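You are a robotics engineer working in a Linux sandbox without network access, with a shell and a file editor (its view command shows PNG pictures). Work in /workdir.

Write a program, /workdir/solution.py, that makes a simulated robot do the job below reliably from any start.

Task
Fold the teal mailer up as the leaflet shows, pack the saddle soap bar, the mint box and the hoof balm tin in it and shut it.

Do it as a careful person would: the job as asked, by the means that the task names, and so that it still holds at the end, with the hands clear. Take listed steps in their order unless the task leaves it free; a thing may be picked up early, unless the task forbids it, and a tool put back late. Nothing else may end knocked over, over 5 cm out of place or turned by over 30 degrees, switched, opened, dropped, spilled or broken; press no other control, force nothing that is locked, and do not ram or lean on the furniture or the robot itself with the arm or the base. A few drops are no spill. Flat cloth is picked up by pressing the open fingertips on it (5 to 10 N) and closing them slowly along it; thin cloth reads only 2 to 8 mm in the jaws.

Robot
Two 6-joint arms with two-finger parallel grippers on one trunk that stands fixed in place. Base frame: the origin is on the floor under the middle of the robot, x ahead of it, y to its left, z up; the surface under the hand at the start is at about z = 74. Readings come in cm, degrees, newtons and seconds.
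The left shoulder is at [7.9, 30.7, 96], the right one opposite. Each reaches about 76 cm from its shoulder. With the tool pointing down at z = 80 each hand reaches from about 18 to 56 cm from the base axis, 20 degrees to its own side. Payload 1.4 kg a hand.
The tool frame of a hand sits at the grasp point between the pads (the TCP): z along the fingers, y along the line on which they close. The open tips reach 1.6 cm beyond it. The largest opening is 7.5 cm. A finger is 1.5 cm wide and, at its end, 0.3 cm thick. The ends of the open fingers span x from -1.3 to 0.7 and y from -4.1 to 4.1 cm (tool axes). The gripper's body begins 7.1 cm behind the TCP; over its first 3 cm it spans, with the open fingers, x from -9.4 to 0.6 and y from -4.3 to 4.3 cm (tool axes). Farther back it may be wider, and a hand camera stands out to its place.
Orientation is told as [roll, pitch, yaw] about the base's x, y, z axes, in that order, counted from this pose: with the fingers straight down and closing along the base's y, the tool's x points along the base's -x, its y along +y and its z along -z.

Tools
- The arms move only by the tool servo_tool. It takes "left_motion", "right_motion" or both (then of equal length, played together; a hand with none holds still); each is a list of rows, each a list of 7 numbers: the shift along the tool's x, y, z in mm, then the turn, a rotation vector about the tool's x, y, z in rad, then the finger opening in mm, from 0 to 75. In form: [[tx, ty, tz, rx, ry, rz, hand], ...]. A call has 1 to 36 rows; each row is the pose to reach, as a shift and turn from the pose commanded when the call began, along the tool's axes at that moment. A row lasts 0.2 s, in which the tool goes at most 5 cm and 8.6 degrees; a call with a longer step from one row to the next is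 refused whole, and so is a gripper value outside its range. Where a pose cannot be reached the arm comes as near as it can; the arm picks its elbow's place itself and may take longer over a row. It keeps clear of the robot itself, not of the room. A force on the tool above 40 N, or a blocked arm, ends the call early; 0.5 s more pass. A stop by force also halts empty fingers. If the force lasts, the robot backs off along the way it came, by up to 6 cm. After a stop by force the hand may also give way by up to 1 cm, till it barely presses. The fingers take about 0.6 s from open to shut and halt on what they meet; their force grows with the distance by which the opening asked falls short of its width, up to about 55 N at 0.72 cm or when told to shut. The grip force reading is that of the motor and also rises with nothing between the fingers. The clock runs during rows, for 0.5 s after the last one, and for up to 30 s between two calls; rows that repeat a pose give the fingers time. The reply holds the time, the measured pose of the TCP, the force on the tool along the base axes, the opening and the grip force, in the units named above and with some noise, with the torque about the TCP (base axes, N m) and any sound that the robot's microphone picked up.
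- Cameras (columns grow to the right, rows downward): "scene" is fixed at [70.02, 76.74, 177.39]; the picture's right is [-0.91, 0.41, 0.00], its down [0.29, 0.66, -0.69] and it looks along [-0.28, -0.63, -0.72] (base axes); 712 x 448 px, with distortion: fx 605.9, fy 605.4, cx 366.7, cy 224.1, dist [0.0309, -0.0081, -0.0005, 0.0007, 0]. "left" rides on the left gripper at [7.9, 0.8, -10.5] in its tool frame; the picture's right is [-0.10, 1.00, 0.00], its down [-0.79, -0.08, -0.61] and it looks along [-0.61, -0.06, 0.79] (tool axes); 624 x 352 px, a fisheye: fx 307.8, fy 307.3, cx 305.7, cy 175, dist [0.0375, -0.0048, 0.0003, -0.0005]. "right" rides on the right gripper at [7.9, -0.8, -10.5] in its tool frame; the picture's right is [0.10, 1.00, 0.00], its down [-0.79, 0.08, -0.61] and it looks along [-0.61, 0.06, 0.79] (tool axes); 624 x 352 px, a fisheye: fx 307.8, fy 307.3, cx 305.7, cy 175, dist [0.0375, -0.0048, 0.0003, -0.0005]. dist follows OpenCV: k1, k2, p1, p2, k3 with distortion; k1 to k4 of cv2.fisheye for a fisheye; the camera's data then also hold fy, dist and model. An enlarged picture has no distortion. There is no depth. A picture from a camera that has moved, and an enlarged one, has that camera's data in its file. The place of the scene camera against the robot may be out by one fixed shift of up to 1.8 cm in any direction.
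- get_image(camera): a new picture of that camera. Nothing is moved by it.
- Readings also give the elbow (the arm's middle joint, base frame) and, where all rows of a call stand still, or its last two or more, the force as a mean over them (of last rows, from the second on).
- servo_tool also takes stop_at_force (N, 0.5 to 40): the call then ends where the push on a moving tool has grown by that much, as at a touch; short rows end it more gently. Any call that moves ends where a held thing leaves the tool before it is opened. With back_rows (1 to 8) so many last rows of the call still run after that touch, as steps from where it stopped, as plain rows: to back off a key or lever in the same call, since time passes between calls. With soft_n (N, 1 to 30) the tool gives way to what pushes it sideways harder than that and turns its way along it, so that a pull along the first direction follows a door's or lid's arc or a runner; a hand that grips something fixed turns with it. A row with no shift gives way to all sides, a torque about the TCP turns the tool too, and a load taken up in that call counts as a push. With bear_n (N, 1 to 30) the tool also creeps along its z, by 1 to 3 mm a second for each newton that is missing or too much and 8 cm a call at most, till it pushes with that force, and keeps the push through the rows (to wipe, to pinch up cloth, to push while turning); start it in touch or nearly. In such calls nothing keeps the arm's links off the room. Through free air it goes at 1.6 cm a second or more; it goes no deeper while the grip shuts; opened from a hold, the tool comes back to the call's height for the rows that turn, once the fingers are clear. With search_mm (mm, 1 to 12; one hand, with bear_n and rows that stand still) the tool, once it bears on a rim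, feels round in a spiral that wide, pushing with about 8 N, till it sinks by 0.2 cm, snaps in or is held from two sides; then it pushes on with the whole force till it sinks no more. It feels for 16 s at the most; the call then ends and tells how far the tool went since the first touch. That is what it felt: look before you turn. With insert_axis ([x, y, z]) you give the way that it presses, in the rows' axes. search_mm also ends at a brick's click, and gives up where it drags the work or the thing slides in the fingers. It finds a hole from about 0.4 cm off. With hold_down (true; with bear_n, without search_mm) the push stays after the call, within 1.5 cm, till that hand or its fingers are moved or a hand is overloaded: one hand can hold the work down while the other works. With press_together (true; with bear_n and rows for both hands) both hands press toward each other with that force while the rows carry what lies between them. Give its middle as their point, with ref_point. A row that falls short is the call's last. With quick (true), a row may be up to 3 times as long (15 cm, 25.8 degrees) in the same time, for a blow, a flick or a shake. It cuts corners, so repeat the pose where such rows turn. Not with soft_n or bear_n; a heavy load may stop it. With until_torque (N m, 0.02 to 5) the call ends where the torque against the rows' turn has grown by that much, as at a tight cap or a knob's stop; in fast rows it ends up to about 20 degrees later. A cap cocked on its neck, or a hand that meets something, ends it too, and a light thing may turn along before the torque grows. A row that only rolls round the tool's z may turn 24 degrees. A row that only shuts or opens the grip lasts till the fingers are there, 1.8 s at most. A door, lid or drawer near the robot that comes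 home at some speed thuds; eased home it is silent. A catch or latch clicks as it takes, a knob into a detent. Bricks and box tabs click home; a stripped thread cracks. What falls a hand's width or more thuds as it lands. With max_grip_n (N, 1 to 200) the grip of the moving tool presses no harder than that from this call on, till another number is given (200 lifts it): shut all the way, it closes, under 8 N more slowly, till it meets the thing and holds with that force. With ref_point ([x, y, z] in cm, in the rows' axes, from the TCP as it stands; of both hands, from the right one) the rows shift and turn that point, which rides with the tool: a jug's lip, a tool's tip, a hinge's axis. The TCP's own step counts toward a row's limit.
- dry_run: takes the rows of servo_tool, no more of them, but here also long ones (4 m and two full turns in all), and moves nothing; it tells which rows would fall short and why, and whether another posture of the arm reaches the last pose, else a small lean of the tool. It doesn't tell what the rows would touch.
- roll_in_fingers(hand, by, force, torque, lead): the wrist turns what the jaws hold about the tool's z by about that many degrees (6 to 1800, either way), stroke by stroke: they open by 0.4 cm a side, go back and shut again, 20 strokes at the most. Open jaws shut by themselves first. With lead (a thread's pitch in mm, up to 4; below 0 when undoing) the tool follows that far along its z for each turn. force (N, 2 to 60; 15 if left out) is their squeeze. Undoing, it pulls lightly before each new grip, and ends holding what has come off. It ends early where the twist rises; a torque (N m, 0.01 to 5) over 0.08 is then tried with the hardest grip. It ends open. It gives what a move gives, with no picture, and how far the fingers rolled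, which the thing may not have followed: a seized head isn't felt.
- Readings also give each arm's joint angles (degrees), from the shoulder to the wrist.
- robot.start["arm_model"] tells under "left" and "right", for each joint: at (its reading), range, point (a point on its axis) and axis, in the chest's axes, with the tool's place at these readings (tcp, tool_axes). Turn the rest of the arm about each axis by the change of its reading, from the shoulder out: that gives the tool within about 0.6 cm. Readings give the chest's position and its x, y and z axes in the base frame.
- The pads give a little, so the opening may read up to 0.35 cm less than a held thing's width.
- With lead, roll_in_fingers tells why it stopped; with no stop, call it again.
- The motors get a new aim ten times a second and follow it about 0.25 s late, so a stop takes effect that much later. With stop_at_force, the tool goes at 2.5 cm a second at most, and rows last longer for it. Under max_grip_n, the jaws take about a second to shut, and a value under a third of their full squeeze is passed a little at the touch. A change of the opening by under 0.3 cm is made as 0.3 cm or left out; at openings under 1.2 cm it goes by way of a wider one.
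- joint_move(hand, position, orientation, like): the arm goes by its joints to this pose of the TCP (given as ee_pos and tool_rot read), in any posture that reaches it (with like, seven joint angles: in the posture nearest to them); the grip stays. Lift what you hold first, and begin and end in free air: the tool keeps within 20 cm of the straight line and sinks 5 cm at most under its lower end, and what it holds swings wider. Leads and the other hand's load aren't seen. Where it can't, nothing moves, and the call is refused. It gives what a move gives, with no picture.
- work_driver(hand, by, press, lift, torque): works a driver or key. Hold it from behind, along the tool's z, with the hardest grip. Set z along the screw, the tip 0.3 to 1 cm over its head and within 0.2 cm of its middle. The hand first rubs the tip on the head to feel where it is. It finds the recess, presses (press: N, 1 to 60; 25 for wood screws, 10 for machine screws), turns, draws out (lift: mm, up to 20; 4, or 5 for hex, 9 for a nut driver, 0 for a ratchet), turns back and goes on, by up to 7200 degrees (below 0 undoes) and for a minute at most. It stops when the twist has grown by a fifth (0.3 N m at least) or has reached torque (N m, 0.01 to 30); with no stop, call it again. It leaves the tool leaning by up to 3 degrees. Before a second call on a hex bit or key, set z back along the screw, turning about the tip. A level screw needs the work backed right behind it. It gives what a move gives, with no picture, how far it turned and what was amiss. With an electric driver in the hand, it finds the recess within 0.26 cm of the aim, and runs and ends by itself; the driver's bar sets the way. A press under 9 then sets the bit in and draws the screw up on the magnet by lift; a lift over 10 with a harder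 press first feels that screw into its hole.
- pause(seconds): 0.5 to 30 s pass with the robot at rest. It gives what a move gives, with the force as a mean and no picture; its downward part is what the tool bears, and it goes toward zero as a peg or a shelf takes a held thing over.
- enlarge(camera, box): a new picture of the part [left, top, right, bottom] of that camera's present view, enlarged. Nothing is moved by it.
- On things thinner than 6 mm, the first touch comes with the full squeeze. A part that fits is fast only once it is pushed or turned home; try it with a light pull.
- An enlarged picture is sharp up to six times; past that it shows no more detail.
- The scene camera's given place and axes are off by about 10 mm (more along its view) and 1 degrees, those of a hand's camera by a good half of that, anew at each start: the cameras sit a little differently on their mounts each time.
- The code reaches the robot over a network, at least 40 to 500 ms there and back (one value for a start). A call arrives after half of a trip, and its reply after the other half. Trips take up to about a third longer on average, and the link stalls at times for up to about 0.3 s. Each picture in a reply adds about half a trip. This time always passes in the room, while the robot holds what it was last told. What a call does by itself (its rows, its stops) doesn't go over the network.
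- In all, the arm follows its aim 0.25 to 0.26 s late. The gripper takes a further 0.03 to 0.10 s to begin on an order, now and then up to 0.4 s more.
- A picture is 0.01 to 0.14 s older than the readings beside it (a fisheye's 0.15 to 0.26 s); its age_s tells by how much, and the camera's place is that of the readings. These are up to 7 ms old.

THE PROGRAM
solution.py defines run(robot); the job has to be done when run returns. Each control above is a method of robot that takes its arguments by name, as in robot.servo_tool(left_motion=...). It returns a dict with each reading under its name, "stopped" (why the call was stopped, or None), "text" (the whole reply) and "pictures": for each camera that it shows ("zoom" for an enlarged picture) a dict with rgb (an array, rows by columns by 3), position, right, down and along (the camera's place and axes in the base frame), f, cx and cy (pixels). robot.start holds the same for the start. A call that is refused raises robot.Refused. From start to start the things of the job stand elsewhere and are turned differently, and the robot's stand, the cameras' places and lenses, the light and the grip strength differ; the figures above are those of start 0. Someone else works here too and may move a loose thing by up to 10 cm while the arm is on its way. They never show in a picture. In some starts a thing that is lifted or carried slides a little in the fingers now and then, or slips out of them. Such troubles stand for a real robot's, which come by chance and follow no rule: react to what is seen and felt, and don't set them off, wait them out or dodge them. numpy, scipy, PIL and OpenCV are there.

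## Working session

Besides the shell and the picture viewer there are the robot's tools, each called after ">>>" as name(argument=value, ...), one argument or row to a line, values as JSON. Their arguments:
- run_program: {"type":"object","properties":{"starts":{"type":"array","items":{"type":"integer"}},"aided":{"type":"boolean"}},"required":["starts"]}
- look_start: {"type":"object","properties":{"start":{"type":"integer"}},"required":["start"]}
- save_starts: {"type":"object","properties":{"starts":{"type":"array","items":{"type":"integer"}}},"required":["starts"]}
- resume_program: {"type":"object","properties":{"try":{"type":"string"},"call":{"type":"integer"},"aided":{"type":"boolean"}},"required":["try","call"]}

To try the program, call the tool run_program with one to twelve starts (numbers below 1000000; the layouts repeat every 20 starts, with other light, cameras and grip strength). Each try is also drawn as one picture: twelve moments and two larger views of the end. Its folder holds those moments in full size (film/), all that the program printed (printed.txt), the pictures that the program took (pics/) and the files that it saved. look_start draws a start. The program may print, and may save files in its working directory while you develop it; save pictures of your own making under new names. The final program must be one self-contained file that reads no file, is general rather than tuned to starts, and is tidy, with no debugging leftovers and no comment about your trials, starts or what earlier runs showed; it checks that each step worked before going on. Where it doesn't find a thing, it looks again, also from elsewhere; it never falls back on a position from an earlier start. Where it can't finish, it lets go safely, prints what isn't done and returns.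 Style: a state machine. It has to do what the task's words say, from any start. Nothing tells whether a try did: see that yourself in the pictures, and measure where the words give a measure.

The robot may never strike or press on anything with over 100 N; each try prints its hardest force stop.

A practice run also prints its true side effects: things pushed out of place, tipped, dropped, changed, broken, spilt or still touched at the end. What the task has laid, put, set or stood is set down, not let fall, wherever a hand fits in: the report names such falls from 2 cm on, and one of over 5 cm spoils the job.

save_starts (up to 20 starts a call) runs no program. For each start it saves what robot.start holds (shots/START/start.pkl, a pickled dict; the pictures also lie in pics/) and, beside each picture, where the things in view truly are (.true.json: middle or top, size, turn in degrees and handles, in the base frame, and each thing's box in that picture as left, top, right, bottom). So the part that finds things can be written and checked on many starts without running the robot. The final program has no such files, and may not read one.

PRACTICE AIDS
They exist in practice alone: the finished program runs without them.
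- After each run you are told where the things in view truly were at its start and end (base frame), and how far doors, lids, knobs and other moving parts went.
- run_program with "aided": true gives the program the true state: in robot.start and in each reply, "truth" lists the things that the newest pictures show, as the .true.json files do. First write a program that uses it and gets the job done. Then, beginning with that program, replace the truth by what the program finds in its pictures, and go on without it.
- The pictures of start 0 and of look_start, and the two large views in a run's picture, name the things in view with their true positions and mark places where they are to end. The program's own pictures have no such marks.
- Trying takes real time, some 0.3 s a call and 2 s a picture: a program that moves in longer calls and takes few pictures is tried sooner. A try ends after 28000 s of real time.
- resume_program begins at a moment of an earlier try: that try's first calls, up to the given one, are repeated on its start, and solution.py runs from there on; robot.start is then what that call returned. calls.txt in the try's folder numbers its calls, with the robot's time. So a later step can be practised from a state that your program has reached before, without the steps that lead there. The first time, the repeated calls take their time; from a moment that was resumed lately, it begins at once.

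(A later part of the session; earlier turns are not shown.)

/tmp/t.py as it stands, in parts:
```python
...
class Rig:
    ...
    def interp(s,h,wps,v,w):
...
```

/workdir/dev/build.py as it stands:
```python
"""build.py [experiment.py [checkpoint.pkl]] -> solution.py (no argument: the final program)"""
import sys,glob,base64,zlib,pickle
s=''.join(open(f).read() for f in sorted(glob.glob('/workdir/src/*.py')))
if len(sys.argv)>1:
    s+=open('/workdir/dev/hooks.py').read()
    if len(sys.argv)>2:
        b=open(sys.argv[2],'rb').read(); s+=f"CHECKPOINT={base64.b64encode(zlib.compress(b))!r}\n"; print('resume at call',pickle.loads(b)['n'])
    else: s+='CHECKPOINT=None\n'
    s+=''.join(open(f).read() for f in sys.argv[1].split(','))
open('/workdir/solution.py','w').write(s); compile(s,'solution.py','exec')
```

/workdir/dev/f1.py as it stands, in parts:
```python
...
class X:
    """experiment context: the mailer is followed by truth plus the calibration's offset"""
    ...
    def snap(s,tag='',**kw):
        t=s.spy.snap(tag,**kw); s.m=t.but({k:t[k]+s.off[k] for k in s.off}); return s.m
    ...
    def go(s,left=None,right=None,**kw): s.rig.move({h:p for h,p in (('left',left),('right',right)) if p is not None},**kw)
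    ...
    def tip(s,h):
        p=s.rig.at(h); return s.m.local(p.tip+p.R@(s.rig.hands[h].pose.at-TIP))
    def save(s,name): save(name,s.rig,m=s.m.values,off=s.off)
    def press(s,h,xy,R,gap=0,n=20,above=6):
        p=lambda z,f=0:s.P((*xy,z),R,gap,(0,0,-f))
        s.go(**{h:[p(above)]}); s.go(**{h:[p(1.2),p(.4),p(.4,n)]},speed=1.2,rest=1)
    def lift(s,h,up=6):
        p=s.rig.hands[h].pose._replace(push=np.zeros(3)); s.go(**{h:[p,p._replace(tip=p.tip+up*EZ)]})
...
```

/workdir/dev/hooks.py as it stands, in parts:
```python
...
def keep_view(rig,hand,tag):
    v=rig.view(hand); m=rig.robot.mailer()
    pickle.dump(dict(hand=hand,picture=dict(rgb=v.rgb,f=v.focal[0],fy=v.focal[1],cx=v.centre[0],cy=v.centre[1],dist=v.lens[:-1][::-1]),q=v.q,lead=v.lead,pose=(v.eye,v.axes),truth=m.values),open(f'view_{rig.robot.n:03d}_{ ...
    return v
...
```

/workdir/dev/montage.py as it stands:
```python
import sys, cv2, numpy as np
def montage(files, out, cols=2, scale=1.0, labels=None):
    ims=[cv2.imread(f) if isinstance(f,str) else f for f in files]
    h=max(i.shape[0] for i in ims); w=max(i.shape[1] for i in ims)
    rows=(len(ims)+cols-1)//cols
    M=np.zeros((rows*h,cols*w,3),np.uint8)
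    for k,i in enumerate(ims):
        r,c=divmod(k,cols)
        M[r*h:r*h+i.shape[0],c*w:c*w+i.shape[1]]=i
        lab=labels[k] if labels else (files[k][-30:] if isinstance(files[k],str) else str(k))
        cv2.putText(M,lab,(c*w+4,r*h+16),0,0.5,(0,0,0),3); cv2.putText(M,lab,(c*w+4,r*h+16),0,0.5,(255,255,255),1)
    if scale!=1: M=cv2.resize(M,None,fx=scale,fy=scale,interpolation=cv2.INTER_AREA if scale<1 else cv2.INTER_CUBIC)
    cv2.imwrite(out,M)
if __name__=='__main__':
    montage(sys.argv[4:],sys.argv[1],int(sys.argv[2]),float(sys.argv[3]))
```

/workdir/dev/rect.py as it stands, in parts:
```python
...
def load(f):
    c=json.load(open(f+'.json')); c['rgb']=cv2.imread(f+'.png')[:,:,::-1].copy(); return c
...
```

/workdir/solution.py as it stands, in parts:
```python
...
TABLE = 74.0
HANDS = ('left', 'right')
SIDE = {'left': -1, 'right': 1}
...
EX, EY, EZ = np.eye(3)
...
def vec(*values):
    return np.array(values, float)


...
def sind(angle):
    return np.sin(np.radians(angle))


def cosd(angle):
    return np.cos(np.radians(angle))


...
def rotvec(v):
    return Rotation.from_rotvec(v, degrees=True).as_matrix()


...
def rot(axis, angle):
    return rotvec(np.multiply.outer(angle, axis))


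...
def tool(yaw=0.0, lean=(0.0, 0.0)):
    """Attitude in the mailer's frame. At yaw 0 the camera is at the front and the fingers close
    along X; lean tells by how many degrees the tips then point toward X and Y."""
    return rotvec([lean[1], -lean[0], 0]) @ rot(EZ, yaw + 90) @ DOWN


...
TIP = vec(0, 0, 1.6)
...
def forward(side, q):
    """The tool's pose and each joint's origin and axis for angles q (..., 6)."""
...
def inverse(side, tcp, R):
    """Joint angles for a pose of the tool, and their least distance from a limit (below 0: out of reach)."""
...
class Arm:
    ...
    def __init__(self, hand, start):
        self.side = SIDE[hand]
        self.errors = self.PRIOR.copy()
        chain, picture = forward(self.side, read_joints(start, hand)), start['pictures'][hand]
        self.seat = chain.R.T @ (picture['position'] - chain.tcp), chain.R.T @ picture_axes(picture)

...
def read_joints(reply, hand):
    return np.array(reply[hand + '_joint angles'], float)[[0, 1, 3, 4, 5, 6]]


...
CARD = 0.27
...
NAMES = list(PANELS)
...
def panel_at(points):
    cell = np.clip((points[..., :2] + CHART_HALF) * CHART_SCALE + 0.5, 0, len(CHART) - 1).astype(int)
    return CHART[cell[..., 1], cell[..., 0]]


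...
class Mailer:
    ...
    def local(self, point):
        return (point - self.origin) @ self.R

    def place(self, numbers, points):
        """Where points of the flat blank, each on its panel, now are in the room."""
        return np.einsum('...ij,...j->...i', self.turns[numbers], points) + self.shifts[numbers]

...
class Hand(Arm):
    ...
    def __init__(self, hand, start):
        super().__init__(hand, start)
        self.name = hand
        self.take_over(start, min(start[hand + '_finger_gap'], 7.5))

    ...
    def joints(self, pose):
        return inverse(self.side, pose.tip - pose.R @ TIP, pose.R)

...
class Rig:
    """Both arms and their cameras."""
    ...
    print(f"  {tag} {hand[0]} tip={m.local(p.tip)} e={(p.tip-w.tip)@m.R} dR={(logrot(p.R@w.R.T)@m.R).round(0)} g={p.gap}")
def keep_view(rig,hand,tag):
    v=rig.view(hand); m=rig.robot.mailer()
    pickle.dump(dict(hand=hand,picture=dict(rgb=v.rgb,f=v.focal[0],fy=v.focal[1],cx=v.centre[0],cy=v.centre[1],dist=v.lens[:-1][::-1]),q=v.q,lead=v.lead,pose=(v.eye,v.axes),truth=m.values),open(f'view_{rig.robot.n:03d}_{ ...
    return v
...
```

```bash
cd /workdir
cat > dev/dry.py <<'E'
"""Runs solution.py on an ideal robot and reports reach margins and clearances."""
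import sys,os,pickle,numpy as np
from scipy.spatial import cKDTree
os.makedirs('/tmp/dry',exist_ok=True); os.chdir('/tmp/dry')
G={'__name__':'sol'}; exec(compile(open('/workdir/solution.py').read(),'solution.py','exec'),G); globals().update({k:v for k,v in G.items() if not k.startswith('__')})
def hand_cloud(gap,side):
    P=[]
    for d in (0,.7,1.5,2.5,3.5,4.5,5.5,6.5,7.5,8.7):
        xf=np.interp(d,[0,2,4,6,7.5,8.7],[-.9,-1.6,-2.8,-5.3,-8.5,-9.4])
        for x in np.linspace(xf,.6,2+int((.6-xf)/1.2)):
            for s in (-1,1):
                for t in (0,.3+.22*d): P.append((x,s*(gap/2+t),1.6-d,0,0 if d<3 else 1))
    for d in (8.7,10.2,11.7):
        for x in np.linspace(-9.4,.6,7):
            for y in np.linspace(-4.3,4.3,7): P.append((x,y,1.6-d,0,2))
    for d in (14,16,18,20): P.append((-4.4,0,1.6-d,3.1,3))
    for t in np.linspace(0,1,6): P.append((-1.5+9.4*t,-.8*side*t,-13.5+3*t,.6+1.2*(t==1),4))
    return np.array(P)
PART=['tip','finger','body','motor','camera','wrist','arm']
def cloud(side,q,gap):
    c=forward(side,q); H=hand_cloud(gap,side); P=[np.c_[c.tcp+H[:,:3]@c.R.T,H[:,3:]]]; _,sh,el,kn,wr,_=c.origins
    P.append([(*wr,4,5),(*kn,4,5),(*(wr+kn)/2,4,5)]); P.append([(*(el+(kn-el)*t),3.8,6) for t in np.linspace(0,1,8)])
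    return np.concatenate(P)
def card_cloud(m,names):
    g=np.stack([*np.meshgrid(np.arange(-23,23,.4),np.arange(-12,28,.4))],-1).reshape(-1,2); n=panel_at(g); k=np.isin(n,[NAMES.index(a) for a in names]); g=np.c_[g[k],np.full(k.sum(),CARD/2)]
    return m.place(n[k],g),n[k]
class Fake:
    class Refused(Exception): pass
    def __init__(s,start,state=None):
        s.start=start; s.t=0; s.n=state['n'] if state else 0; s.m=None; s.all=False
        s.aim={h:(state['hands'][h]['aim'] if state else forward(SIDE[h],read_joints(start,h))[:2]) for h in HANDS}; s.gap={h:(state['hands'][h]['pose'][2] if state else 7.5) for h in HANDS}
    def reply(s):
        r={'time':s.t,'stopped':None,'text':'','pictures':{}}
        for h in HANDS:
            q=inverse(SIDE[h],*s.aim[h])[0]; r[h+'_joint angles']=np.insert(q,2,0); r[h+'_finger_gap']=s.gap[h]
        return r
    def servo_tool(s,**k):
        s.n+=1; a0=dict(s.aim); rows={h:k[h+'_motion'] for h in HANDS if h+'_motion' in k}; n=len(next(iter(rows.values()))); s.t+=n*.2+.7
        for i in range(n):
            for h in rows:
                r=np.array(rows[h][i]); s.aim[h]=(a0[h][0]+a0[h][1]@r[:3]/10,a0[h][1]@rotvec(np.degrees(r[3:6]))); s.gap[h]=r[6]/10
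        return s.reply()
    def pause(s,seconds): s.n+=1; s.t+=seconds; return s.reply()
    def enlarge(s,**k): s.n+=1; return s.reply()
play0=Rig.play; CARDS={'m':None,'names':[]}; G['CARDS']=CARDS
def play(rig,steps,**o):
    W={}; n=len(next(iter(steps.values())))
    def low(k,v,i,what):
        if k not in W or v<W[k][0]: W[k]=(v,i,what)
    card=card_cloud(CARDS['m'],CARDS['names']) if CARDS['m'] is not None and CARDS['names'] else None
    tree=card and cKDTree(card[0])
    for i in range(n):
        C={}
        for h,a in rig.hands.items():
            p=steps[h][i] if h in steps else a.pose; q,mg=a.joints(p); C[h]=c=cloud(a.side,q,p.gap)
            if h not in steps: continue
            low('reach',mg,i,f'{h[0]} {q.round(0)}')
            k=c[:,4]>0; z=c[k,2]-c[k,3]-TABLE; low('table',z.min(),i,h[0]+PART[int(c[k,4][z.argmin()])])
            k=c[:,4]<6; d=np.linalg.norm(np.maximum(np.abs(c[k,:3]-vec(0,0,88.5))-vec(13,41,3.5),0),axis=1)-c[k,3]; low('platform',d.min(),i,h[0]+PART[int(c[k,4][d.argmin()])])
            if card:
                k=c[:,4]>0; d,j=tree.query(c[k,:3]); d=d-c[k,3]-CARD/2; low('card',d.min(),i,f'{h[0]}{PART[int(c[k,4][d.argmin()])]}/{NAMES[card[1][j[d.argmin()]]]}')
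        a,b=C['left'],C['right']; d=np.linalg.norm(a[:,None,:3]-b[None,:,:3],axis=-1)-a[:,None,3]-b[None,:,3]; u,v=np.unravel_index(d.argmin(),d.shape); low('hands',d.min(),i,PART[int(a[u,4])]+'/'+PART[int(b[v,4])])
    lim={'reach':8,'table':.25,'platform':1.5,'hands':2.5,'card':.4}
    bad=[f'{k} {v:.1f}@{i}/{n} {w}' for k,(v,i,w) in W.items() if v<lim[k]]
    if bad:
        f=sys._getframe(1)
        while f.f_code.co_name in ('move','go','play'): f=f.f_back
        print(f'{f.f_code.co_name}:{f.f_lineno}','; '.join(bad),file=sys.stderr)
    return play0(rig,steps,**o)
Rig.play=play
if __name__=='__main__':
    import zlib,base64
    st=pickle.load(open('/workdir/shots/7/start.pkl','rb')); ck=G.get('CHECKPOINT'); state=ck and pickle.loads(zlib.decompress(base64.b64decode(ck)))
    G['DRY']=True; X.tip=lambda s,h:s.m.local(s.rig.hands[h].pose.tip+s.rig.hands[h].pose.R@(s.rig.hands[h].pose.at-TIP)); G['keep_view']=lambda *a:None
    f=Fake(st,state); G['run'](f); log=open('log.txt').read()
    print('time',round(f.t)); print(log[-700:] if 'Error' in log or 'Setback' in log else 'ok')
E
cat > dev/g3.py <<'E'
@logged
def run(robot):
    x=X(robot); sn=lambda t:x.snap(t,at=(2,9,4),half=19); at=(0,-3.75,1.6)
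    R=tool(0,(-70,0)); q=lambda X_,z,f=(0,0,0),y=13.3:x.P((X_,y,z),R,7.5,f,at)
    x.go(right=[q(15,4)]); x.go(right=[q(14,.5),q(14,.3,(0,0,-1))],speed=1,rest=2); print(x.tip('right'))
    x.go(right=[q(6.8,.3,(-1,0,-1))],speed=.6,rest=2); print(x.tip('right')); sn('under')
    r=13.3-5.15; a0=0
    for a1 in (20,45,70,97):
        W=[]
        for a in np.arange(a0+3,a1+1,3):
            R=rot(EX,a*.8)@tool(0,(-70-min(a/30,1)*5,0)); F=.162*np.radians(6.5+.41*a)/.08
            W.append(q(6.8,.3+r*sind(a),F*vec(0,-sind(a),cosd(a)),y=5.15+r*cosd(a)))
        x.go(right=W,speed=.8,rest=3); print(x.tip('right')); sn(f'lift {a1}'); a0=a1
    W=[]
    for a in np.arange(94,45,-6):
        R=rot(EX,a*.8)@tool(0,(-75,0)); W.append(q(6.8,.3+r*sind(a),y=5.15+r*cosd(a)))
    x.go(right=W+[q(17,7.5,y=11)],speed=1.2,rest=2); sn('rest'); x.save('up')
E
python3 dev/build.py dev/f1.py,dev/g3.py runs/021_start7/ck_wing.pkl; python3 dev/dry.py
```

```text
resume at call 52
time 17
tion.py", line 646, in go
    def go(s,left=None,right=None,**kw): s.rig.move({h:p for h,p in (('left',left),('right',right)) if p is not None},**kw)
                                         ~~~~~~~~~~^^^^^^^^^^^^^^^^^^^^^^^^^^^^^^^^^^^^^^^^^^^^^^^^^^^^^^^^^^^^^^^^^^^^^^^^
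  File "solution.py", line 519, in move
    self.play({hand: poses + poses[-1:] * rest for hand, poses in steps.items()}, **options)
    ~~~~~~~~~^^^^^^^^^^^^^^^^^^^^^^^^^^^^^^^^^^^^^^^^^^^^^^^^^^^^^^^^^^^^^^^^^^^^^^^^^^^^^^^
  File "/workdir/dev/dry.py", line 69, in play
    return play0(rig,steps,**o)
  File "solution.py", line 523, in play
    raise Setback('a pose is out of reach')
sol.Setback: a pose is out of reach

run:663 reach 4.3@0/13 r [15. 67. 42. 59. 80. 16.]
run:663 reach 7.9@0/7 r [-1. 75. 49. 61. 20. -5.]
run:671 hands 2.1@7/11 finger/tip
run:671 hands 2.0@4/11 body/tip
run:671 reach -3.5@8/12 r [ 11.  45. 144. -91.  26.   5.]; table 0.2@8/12 rcamera; hands 2.0@1/12 body/tip
```

```bash
cd /workdir; python3 - <<'E'
s=open('dev/g3.py').read()
s=s.replace("rot(EX,a*.8)","rot(EX,a*.5)").replace("at=(0,-3.75,1.6)\n","at=(0,-3.75,1.6)\n    x.lift('left',2); x.press('left',(-4,-2),tool(-90,(30,0)),6,14,2.5)\n",1)
s=s.replace("x.go(right=[q(15,4)])","x.go(right=[x.P((18,14,6),tool(0,(-35,5)),7.5),q(15,4)])")
open('dev/g3.py','w').write(s)
s=open('dev/dry.py').read()
s=s.replace("print(log[-700:] if 'Error' in log or 'Setback' in log else 'ok')","print(log[-700:] if 'Error' in log else log.splitlines()[-2] if 'Setback' in log else 'ok')")
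open('dev/dry.py','w').write(s)
E
python3 dev/build.py dev/f1.py,dev/g3.py runs/021_start7/ck_wing.pkl; python3 dev/dry.py
```

```text
resume at call 52
time 32
okrun:664 reach 5.7@0/14 r [14. 65. 45. 58. 80. 15.]
run:664 reach 7.9@0/7 r [-1. 75. 49. 61. 20. -5.]
```

>>> resume_program(
  try="021_start7",
  call=52,
  aided=true,
)

```text
start 7: the program ran to its end; ended at 141 s after 17 calls; force stops 0; side effects: prize box is still touched; picture: runs/023_start7/film.png
truly, at the start (base frame, cm): teal mailer middle [38.3, -1.0, 74.1], turned -90.0 degrees; saddle soap bar middle [64.7, 21.2, 74.9], turned -48.0 degrees; teal mailer inside top [38.7, -1.0, 74.3], turned -90.0 degrees; mint box middle [52.5, 30.1, 74.8], turned 78.0 degrees; hoof balm tin middle [36.5, -51.7, 74.9], turned 162.0 degrees; teal mailer right front ear middle [30.0, -12.2, 74.1], turned to -0.0 degrees (shut 90.0, open 0.0); teal mailer right outer wall middle [38.2, -13.5, 74.1], turned to -0.0 degrees (shut 90.0, open 0.0); teal mailer right wall top middle [38.2, -17.0, 74.1], turned to -0.0 degrees (shut 90.0, open 0.0); teal mailer left front ear middle [30.2, 10.3, 74.1], turned to -0.0 degrees (shut 90.0, open 0.0); teal mailer front wall middle [30.0, -1.0, 74.1], turned to 0.0 degrees (shut 90.0, open 0.0); teal mailer right inner wall middle [38.2, -20.4, 74.1], turned to -0.0 degrees (shut 90.0, open 0.0); teal mailer left outer wall middle [38.3, 11.5, 74.1], turned to -0.0 degrees (shut 90.0, open 0.0); teal mailer left wall top middle [38.3, 15.0, 74.1], turned to -0.0 degrees (shut 90.0, open 0.0); teal mailer left inner wall middle [38.4, 18.4, 74.1], turned to -0.0 degrees (shut 90.0, open 0.0); teal mailer right back ear middle [46.4,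 -12.3, 74.1], turned to 0.0 degrees (shut 90.0, open 0.0); teal mailer left back ear middle [46.5, 10.2, 74.1], turned to 0.0 degrees (shut 90.0, open 0.0)
truly, at the end (base frame, cm): teal mailer middle [37.5, -1.1, 74.1], turned -96.0 degrees; saddle soap bar middle [64.7, 21.2, 74.9], turned -48.0 degrees; teal mailer inside top [37.8, -1.1, 74.3], turned -96.0 degrees; mint box middle [52.5, 30.1, 74.8], turned 78.0 degrees; hoof balm tin middle [36.5, -51.7, 74.9], turned 162.0 degrees; teal mailer left outer wall middle [38.7, 11.4, 74.2], turned to 0.0 degrees (shut 90.0, open 0.0); teal mailer right lid wing middle [49.5, -12.8, 82.0], turned to 15.5 degrees (shut 90.0, open 0.0); teal mailer front wall middle [29.2, -0.2, 74.2], turned to 0.0 degrees (shut 90.0, open 0.0); teal mailer left front ear middle [30.5, 11.0, 74.2], turned to 0.0 degrees (shut 90.0, open 0.0); teal mailer back wall middle [45.0, -1.8, 76.2], turned to 40.9 degrees (shut 90.0, open 0.0); teal mailer left back ear middle [46.0, 9.4, 76.1], turned to 0.0 degrees (shut 90.0, open 0.0); teal mailer left wall top middle [39.1, 14.8, 74.2], turned to -0.0 degrees (shut 90.0, open 0.0); teal mailer right back ear middle [43.7, -13.0, 76.1], turned to 0.0 degrees (shut 90.0, open 0.0); teal mailer left inner wall middle [39.4, 18.2, 74.2], turned to -0.0 degrees (shut 90.0, open 0.0); teal mailer right wall top middle [35.8, -17.0, 74.2], turned to -0.0 degrees (shut 90.0, open 0.0); teal mailer right inner wall middle [35.5, -20.3, 74.2], turned to -0.0 degrees (shut 90.0, open 0.0)
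truly, parts that move: teal mailer right front ear turns from 90 (shut) to 0 (open) degrees: -0 at the start, -0 to -0 on the way, 0 at the end; teal mailer right outer wall turns from 90 (shut) to 0 (open) degrees: -0 at the start, -0 to -0 on the way, 0 at the end; teal mailer right wall top turns from 90 (shut) to 0 (open) degrees: -0 at the start, -0 to -0 on the way, -0 at the end; teal mailer left front ear turns from 90 (shut) to 0 (open) degrees: -0 at the start, -0 to -0 on the way, 0 at the end; teal mailer front wall turns from 90 (shut) to 0 (open) degrees: 0 at the start, 0 to 0 on the way, 0 at the end; teal mailer right inner wall turns from 90 (shut) to 0 (open) degrees: -0 at the start, -0 to -0 on the way, -0 at the end; teal mailer left outer wall turns from 90 (shut) to 0 (open) degrees: -0 at the start, -0 to -0 on the way, 0 at the end; teal mailer left wall top turns from 90 (shut) to 0 (open) degrees: -0 at the start, -0 to -0 on the way, -0 at the end
```

```bash
cd /workdir; for d in $(ls -d runs/* | tail -1); do echo $d; cat $d/log.txt; done; python3 dev/montage.py view/a.png 3 0.6 $(ls $d/pics/*zoom.png | tail -6)
```

```text
runs/023_start7
[14.05 13.2   0.05]
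[ 7.52 13.55  0.05]
#59 t122 under M(38.3,-1.0,-90) tilt0 back=4 rw=18 ? 
[ 7.39 13.07  1.12]
#61 t125 lift 20 M(38.3,-1.0,-90) tilt0 back=11 rw=18 ? 
[ 7.63 11.64  4.57]
#63 t128 lift 45 M(38.2,-1.0,-90) tilt0 back=39 lid=1 rw=18 ? 
[7.55 8.7  7.01]
#65 t132 lift 70 M(38.2,-1.0,-90) tilt0 back=69 lid=1 rw=16 ? 
[7.9  5.51 7.78]
#67 t135 lift 97 M(37.7,-1.1,-94) tilt0 back=87 lid=-4 tuck=-1 rw=16 ? 
#69 t140 rest M(37.4,-1.1,-96) tilt0 back=41 tuck~-1 rw=16 ? tuck
saved up call 69
```

View /workdir/view/a.png

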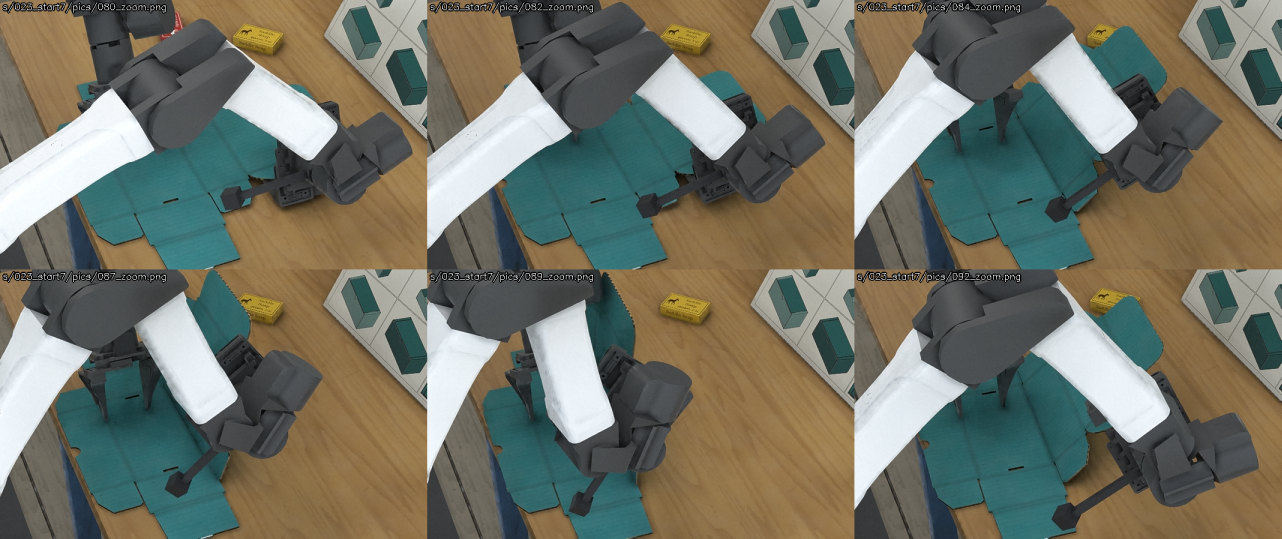

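```bash
cd /workdir
cat > dev/g4.py <<'E'
@logged
def run(robot):
    x=X(robot); sn=lambda t:x.snap(t,at=(0,3,4),half=19)
    x.lift('left',5); x.press('left',(-18.8,0),tool(-90,(30,0)),6.5,18,5)
    r=7.3
    def w(a,X_=7,load=1,back=0,rest=41):
        R=tool(0,(-np.interp(a,[70,160],[80,55]),0)); n=vec(0,-sind(a),cosd(a)); e=vec(0,cosd(a),sind(a)); off=.135+.6*sind(a)+.3*abs(cosd(a))+back
        F=load*.162*np.radians(np.clip(a-rest,0,6.5+.41*a))/r*100
        return x.P(vec(X_,5.15,.135)+r*e-off*n,R,0,F*(n-.4*e*(a<110)))
    x.go(right=[w(41,17,0,1.5)],rest=1); x.go(right=[w(41,7,0,1.5)],speed=1.2); sn('behind'); a0=41
    for a1 in (70,100,130,150):
        x.go(right=[w(a) for a in np.arange(a0+5,a1+1,5)]+[w(a1)],speed=.8,rest=4); print(x.tip('right')); sn(f'push {a1}'); a0=a1
    x.go(right=[w(a,load=0) for a in range(145,64,-8)],speed=1.2,rest=2); sn('rest')
    x.go(right=[w(a,rest=80) for a in range(73,159,5)],speed=1,rest=4); sn('158')
    x.go(right=[w(a,load=0) for a in range(150,69,-8)]+[w(70,17,0)],speed=1.2,rest=2); sn('rest'); 
    x.go(right=[x.P((17,-6,14),tool(0,(-25,10)),7.5)],rest=5); keep_view(x.rig,'right','back'); keep_view(x.rig,'left','back'); x.snap(); x.save('back')
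E
python3 dev/build.py dev/f1.py,dev/g4.py runs/023_start7/ck_up.pkl; python3 dev/dry.py
```

```text
resume at call 69
time 42
ok
```

```bash
cd /workdir; ls; ls runs | tail -5; wc -l src/* dev/*
```

```text
dev
pics
runs
shots
solution.py
src
start0
view
019_start7
020_start7
021_start7
022_start7
023_start7
  163 src/a_base.py
  274 src/b_model.py
  123 src/c_rig.py
   10 dev/build.py
   76 dev/dry.py
   18 dev/e1.py
   24 dev/e2.py
    9 dev/e3.py
   22 dev/e4.py
   28 dev/e5.py
   13 dev/e6.py
   27 dev/e7.py
   30 dev/e8.py
   48 dev/e9.py
   38 dev/f1.py
   13 dev/g1.py
   18 dev/g2.py
   18 dev/g3.py
   16 dev/g4.py
   59 dev/hooks.py
   21 dev/kin0.py
   58 dev/lib0.py
   15 dev/montage.py
    3 dev/reach.py
   18 dev/rect.py
   35 dev/rig1.py
   53 dev/rig2.py
   84 dev/vis0.py
   15 dev/x0.py
   19 dev/x1.py
 1348 total
```

```bash
cd /workdir; cat src/a_base.py src/c_rig.py
```

```text
"""Folds the teal mailer, packs the soap, the mint box and the tin in it and shuts it.

Lengths are in cm, angles in degrees, forces in N. The mailer's frame has its origin on the table
under the middle of the base, X to the right, Y toward the lid and Z up.
"""
from collections import namedtuple

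import cv2
import numpy as np
from scipy.optimize import least_squares
from scipy.spatial.transform import Rotation

TABLE = 74.0
HANDS = ('left', 'right')
SIDE = {'left': -1, 'right': 1}
OTHER = {'left': 'right', 'right': 'left'}
EX, EY, EZ = np.eye(3)


class Setback(Exception):
    """A step did not work out; it may be tried again after a new look."""


# ---------------------------------------------------------------- geometry

def vec(*values):
    return np.array(values, float)


def unit(v):
    return np.asarray(v, float) / (np.linalg.norm(v, axis=-1, keepdims=True) + 1e-12)


def sind(angle):
    return np.sin(np.radians(angle))


def cosd(angle):
    return np.cos(np.radians(angle))


def wrap(angle, period=360):
    return (angle + period / 2) % period - period / 2


def rotvec(v):
    return Rotation.from_rotvec(v, degrees=True).as_matrix()


def logrot(R):
    return Rotation.from_matrix(R).as_rotvec(degrees=True)


def rot(axis, angle):
    return rotvec(np.multiply.outer(angle, axis))


DOWN = np.diag([-1.0, 1.0, -1.0])


def tool(yaw=0.0, lean=(0.0, 0.0)):
    """Attitude in the mailer's frame. At yaw 0 the camera is at the front and the fingers close
    along X; lean tells by how many degrees the tips then point toward X and Y."""
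    return rotvec([lean[1], -lean[0], 0]) @ rot(EZ, yaw + 90) @ DOWN


# ---------------------------------------------------------------- arms

JOINT_LOW = vec(-148, -88, 2, -88, 2, -118)
JOINT_HIGH = vec(173, 118, 175, 88, 178, 118)
STIFFNESS = np.radians(vec(80, 80, 80, 10, 10, 10))     # N m per degree
DEAD_BAND = vec(0.38, 1.15, 0.87, 0.85, 0.9, 0.9)       # by so much friction holds a joint back
DROOP = vec(0, 0.1, 0.14, 0.1, 0, 0)
BACKLASH = vec(0.2, 0.12, 0.06, 0.1, 0.1, 0.08)
UPPER_ARM, FOREARM, WRIST_LINK, HAND_LINK = 26.4, vec(24.5, 0, 6), 7.4, vec(4.4, 0, 16.63)
LINK_MASSES = vec(1.3, 1.0, 0.45, 0.4, 0.6)
FLANGE = np.array([[0, 0, 1.0], [0, 1, 0], [-1, 0, 0]])
TIP = vec(0, 0, 1.6)

Chain = namedtuple('Chain', 'tcp R origins axes')


def arm_base(side):
    return vec(6, -30 * side, 96)


def forward(side, q):
    """The tool's pose and each joint's origin and axis for angles q (..., 6)."""
    q1, q2, q3, q4, q5, q6 = np.moveaxis(np.asarray(q, float), -1, 0)
    R1 = rot(EZ, side * q1)
    R3 = R1 @ rot(EY, q2 + q3 - 90)
    R4 = R3 @ rot(EY, q4)
    R5 = R4 @ rot(EZ, -side * (q5 - 90))
    R = R5 @ rot(EX, side * q6) @ FLANGE
    shoulder = arm_base(side) + 2 * R1[..., 0]
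    elbow = shoulder + UPPER_ARM * (R1 @ rot(EY, q2))[..., 2]
    knuckle = elbow + R3 @ FOREARM
    wrist = knuckle + WRIST_LINK * R4[..., 0]
    origins = [shoulder - 2 * R1[..., 0], shoulder, elbow, knuckle, wrist, wrist]
    axes = [side * R1[..., 2], R1[..., 1], R1[..., 1], R1[..., 1], -side * R4[..., 2], side * R5[..., 0]]
    return Chain(wrist + R @ HAND_LINK, R, np.stack(origins, -2), np.stack(axes, -2))


def inverse(side, tcp, R):
    """Joint angles for a pose of the tool, and their least distance from a limit (below 0: out of reach)."""
    wrist = tcp - R @ HAND_LINK - arm_base(side)
    swing = np.degrees(np.arctan2(wrist[1], wrist[0]))
    pitch, yaw, roll = Rotation.from_matrix(rot(EZ, -swing) @ R @ FLANGE.T).as_euler('YZX', degrees=True)
    out = np.hypot(*wrist[:2]) - 2 - WRIST_LINK * cosd(pitch)
    up = wrist[2] + WRIST_LINK * sind(pitch)
    span, fore = np.hypot(out, up), np.linalg.norm(FOREARM)

    def corner(a, b, c):
        return np.degrees(np.arccos(np.clip((a * a + b * b - c * c) / (2 * a * b), -1, 1)))

    q2 = 90 - np.degrees(np.arctan2(up, out)) - corner(UPPER_ARM, span, fore)
    q3 = 180 - corner(UPPER_ARM, fore, span) + np.degrees(np.arctan2(FOREARM[2], FOREARM[0]))
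    q = vec(side * swing, q2, q3, pitch - q2 - q3 + 90, 90 - side * yaw, side * roll)
    return q, min((q - JOINT_LOW).min(), (JOINT_HIGH - q).min(), 4 * (UPPER_ARM + fore - span - 0.5))


def joint_torques(chain, point, force):
    """N m at each joint for a force at a point."""
    return (chain.axes * np.cross(point - chain.origins, force)).sum(-1) / 100


def weight_torques(chain):
    _, shoulder, elbow, knuckle, wrist, _ = chain.origins
    centres = [(shoulder + elbow) / 2, (elbow + knuckle) / 2, knuckle, wrist, wrist + 8 * chain.R[:, 2]]
    return sum(joint_torques(chain, centre, -9.81 * mass * EZ) * (np.arange(6) <= last)
               for centre, mass, last in zip(centres, LINK_MASSES, (1, 2, 2, 3, 5)))


class Arm:
    """What lies between an arm's readings and its true pose: joint offsets, sag and the camera's seat."""

    PRIOR = np.r_[np.zeros(6), 0, 0.1, 0.3, 0.3, 0.3, 0, np.zeros(6)]
    SPREAD = np.r_[1, 1, 1.5, 3, 3, 3, 1e-3, 0.15, 0.3, 0.5, 0.5, 1e-3, 0.4, 0.4, 0.4, 0.7, 0.7, 0.7]

    def __init__(self, hand, start):
        self.side = SIDE[hand]
        self.errors = self.PRIOR.copy()
        chain, picture = forward(self.side, read_joints(start, hand)), start['pictures'][hand]
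        self.seat = chain.R.T @ (picture['position'] - chain.tcp), chain.R.T @ picture_axes(picture)

    def deviation(self, q, lead):
        sag = self.errors[6:12] * weight_torques(forward(self.side, q))
        return self.errors[:6] + sag - BACKLASH * lead / DEAD_BAND

    def camera(self, q_true):
        chain = forward(self.side, q_true)
        position, axes = self.seat[0] + self.errors[12:15], self.seat[1] @ rotvec(self.errors[15:])
        return chain.tcp + chain.R @ position, chain.R @ axes


def read_joints(reply, hand):
    return np.array(reply[hand + '_joint angles'], float)[[0, 1, 3, 4, 5, 6]]


def picture_axes(picture):
    return Rotation.from_matrix(np.stack([picture[k] for k in ('right', 'down', 'along')], 1)).as_matrix()




# ---------------------------------------------------------------- motion

Pose = namedtuple('Pose', 'tip R gap push at', defaults=(0.0, np.zeros(3), TIP))
Pose.__doc__ = """Place of the point between the fingertips, attitude, opening, and the push on the work
with the point of the tool where it acts."""

ROW_SHIFT, ROW_TURN, ROWS_IN_CALL = 4.8, 8.2, 36


def between(a, b, part):
    R = rotvec(part * logrot(b.R @ a.R.T)) @ a.R
    return Pose(a.tip + part * (b.tip - a.tip), R, *(x + part * (y - x) for x, y in zip(a[2:], b[2:])))


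def turn_between(a, b):
    return np.linalg.norm(logrot(a @ b.T))


class Hand(Arm):
    """Turns wanted poses and pushes into aims for the soft, sticky joints."""

    def __init__(self, hand, start):
        super().__init__(hand, start)
        self.name = hand
        self.take_over(start, min(start[hand + '_finger_gap'], 7.5))

    def take_over(self, reply, gap):
        """Goes on from where the arm is read to be, as at the start and after a stop."""
        R = Rotation.from_euler('xyz', reply[self.name + '_tool_rot'], degrees=True).as_matrix() @ DOWN
        self.aim, self.lead = (vec(*reply[self.name + '_ee_pos']), R), np.zeros(6)
        self.pose = self.measured(reply)._replace(gap=gap)
        self.q = self.joints(self.pose)[0]

    def measured(self, reply):
        q = read_joints(reply, self.name)
        chain = forward(self.side, q + self.deviation(q, self.lead))
        return Pose(chain.tcp + chain.R @ TIP, chain.R, reply[self.name + '_finger_gap'])

    def joints(self, pose):
        return inverse(self.side, pose.tip - pose.R @ TIP, pose.R)

    def reaches(self, *poses, margin=6):
        return all(self.joints(pose)[1] >= margin for pose in poses)

    def aim_at(self, pose):
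        q = self.joints(pose)[0]
        self.lead = np.clip(self.lead + 6 * (q - self.q), -DEAD_BAND, DEAD_BAND)
        self.q, self.pose = q, pose
        chain = forward(self.side, q)
        give = joint_torques(chain, chain.tcp + chain.R @ pose.at, pose.push) / STIFFNESS
        return np.clip(q - self.deviation(q, self.lead) + self.lead - DROOP + give, JOINT_LOW, JOINT_HIGH)

    def row(self, tcp, R, gap):
        start, axes = self.aim
        return [*map(float, np.r_[10 * axes.T @ (tcp - start), np.radians(logrot(axes.T @ R))]),
                float(np.clip(10 * gap, 0, 75))]


class Rig:
    """Both arms and their cameras."""

    def __init__(self, robot):
        self.robot, self.reply = robot, robot.start
        self.hands = {hand: Hand(hand, robot.start) for hand in HANDS}
        self.sounds = []

    def move(self, paths, speed=2.5, turn=5.0, rest=0, **options):
        """Takes each hand through its poses, in straight lines and in step with the other hand.
        speed and turn are per row of 0.2 s; rest rows at the end let the arm catch up."""
        legs = max(map(len, paths.values()))
        paths = {hand: [self.hands[hand].pose, *path] + path[-1:] * (legs - len(path)) for hand, path in paths.items()}
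        steps = {hand: [] for hand in paths}
        for leg in range(legs):
            ends = {hand: path[leg:leg + 2] for hand, path in paths.items()}
            count = int(np.ceil(max(max(np.linalg.norm(b.tip - a.tip) / speed, turn_between(a.R, b.R) / turn,
                                        np.linalg.norm(b.push - a.push) / 2.5, abs(b.gap - a.gap) / speed / 2, 0.5)
                                    for a, b in ends.values())))
            for hand, (a, b) in ends.items():
                steps[hand] += [between(a, b, (i + 1) / count) for i in range(count)]
        self.play({hand: poses + poses[-1:] * rest for hand, poses in steps.items()}, **options)

    def play(self, steps, **options):
        if not all(self.hands[hand].reaches(*poses, margin=-1) for hand, poses in steps.items()):
            raise Setback('a pose is out of reach')
        rows, last = [], {hand: self.hands[hand].aim for hand in steps}
        for poses in zip(*steps.values()):
            aims = {hand: forward(SIDE[hand], self.hands[hand].aim_at(pose))[:2] for hand, pose in zip(steps, poses)}
            count = 1 + int(max(max(np.linalg.norm(tcp - last[hand][0]) / ROW_SHIFT,
                                    turn_between(R, last[hand][1]) / ROW_TURN) for hand, (tcp, R) in aims.items()))
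            rows += [{hand: between(Pose(*last[hand], pose.gap), Pose(*aims[hand], pose.gap), (i + 1) / count)[:3]
                      for hand, pose in zip(steps, poses)} for i in range(count)]
            last = aims
        for first in range(0, len(rows), ROWS_IN_CALL):
            self.send(rows[first:first + ROWS_IN_CALL], options)

    def send(self, rows, options):
        motions = {hand + '_motion': [self.hands[hand].row(*row[hand]) for row in rows] for hand in rows[0]}
        self.note(self.robot.servo_tool(**motions, **options))
        for hand, (tcp, R, gap) in rows[-1].items():
            self.hands[hand].aim = tcp, R
            if self.reply['stopped']:
                self.hands[hand].take_over(self.reply, gap)
        if self.reply['stopped']:
            raise Setback(self.reply['stopped'])

    def note(self, reply):
        self.reply = reply
        self.sounds += [line for line in reply['text'].splitlines() if 'click' in line.lower()]

    def wait(self, seconds=0.5):
        self.note(self.robot.pause(seconds=seconds))

    def at(self, hand):
        return self.hands[hand].measured(self.reply)

    def view(self, hand, picture=None):
        picture = picture or self.robot.get_image(camera=hand)['pictures'][hand]
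        arm = self.hands[hand]
        R = picture_axes(picture) @ arm.seat[1].T
        q = inverse(arm.side, picture['position'] - R @ arm.seat[0], R)[0]
        return View(hand, picture, q, arm.lead, arm.camera(q + arm.deviation(q, arm.lead)))
```

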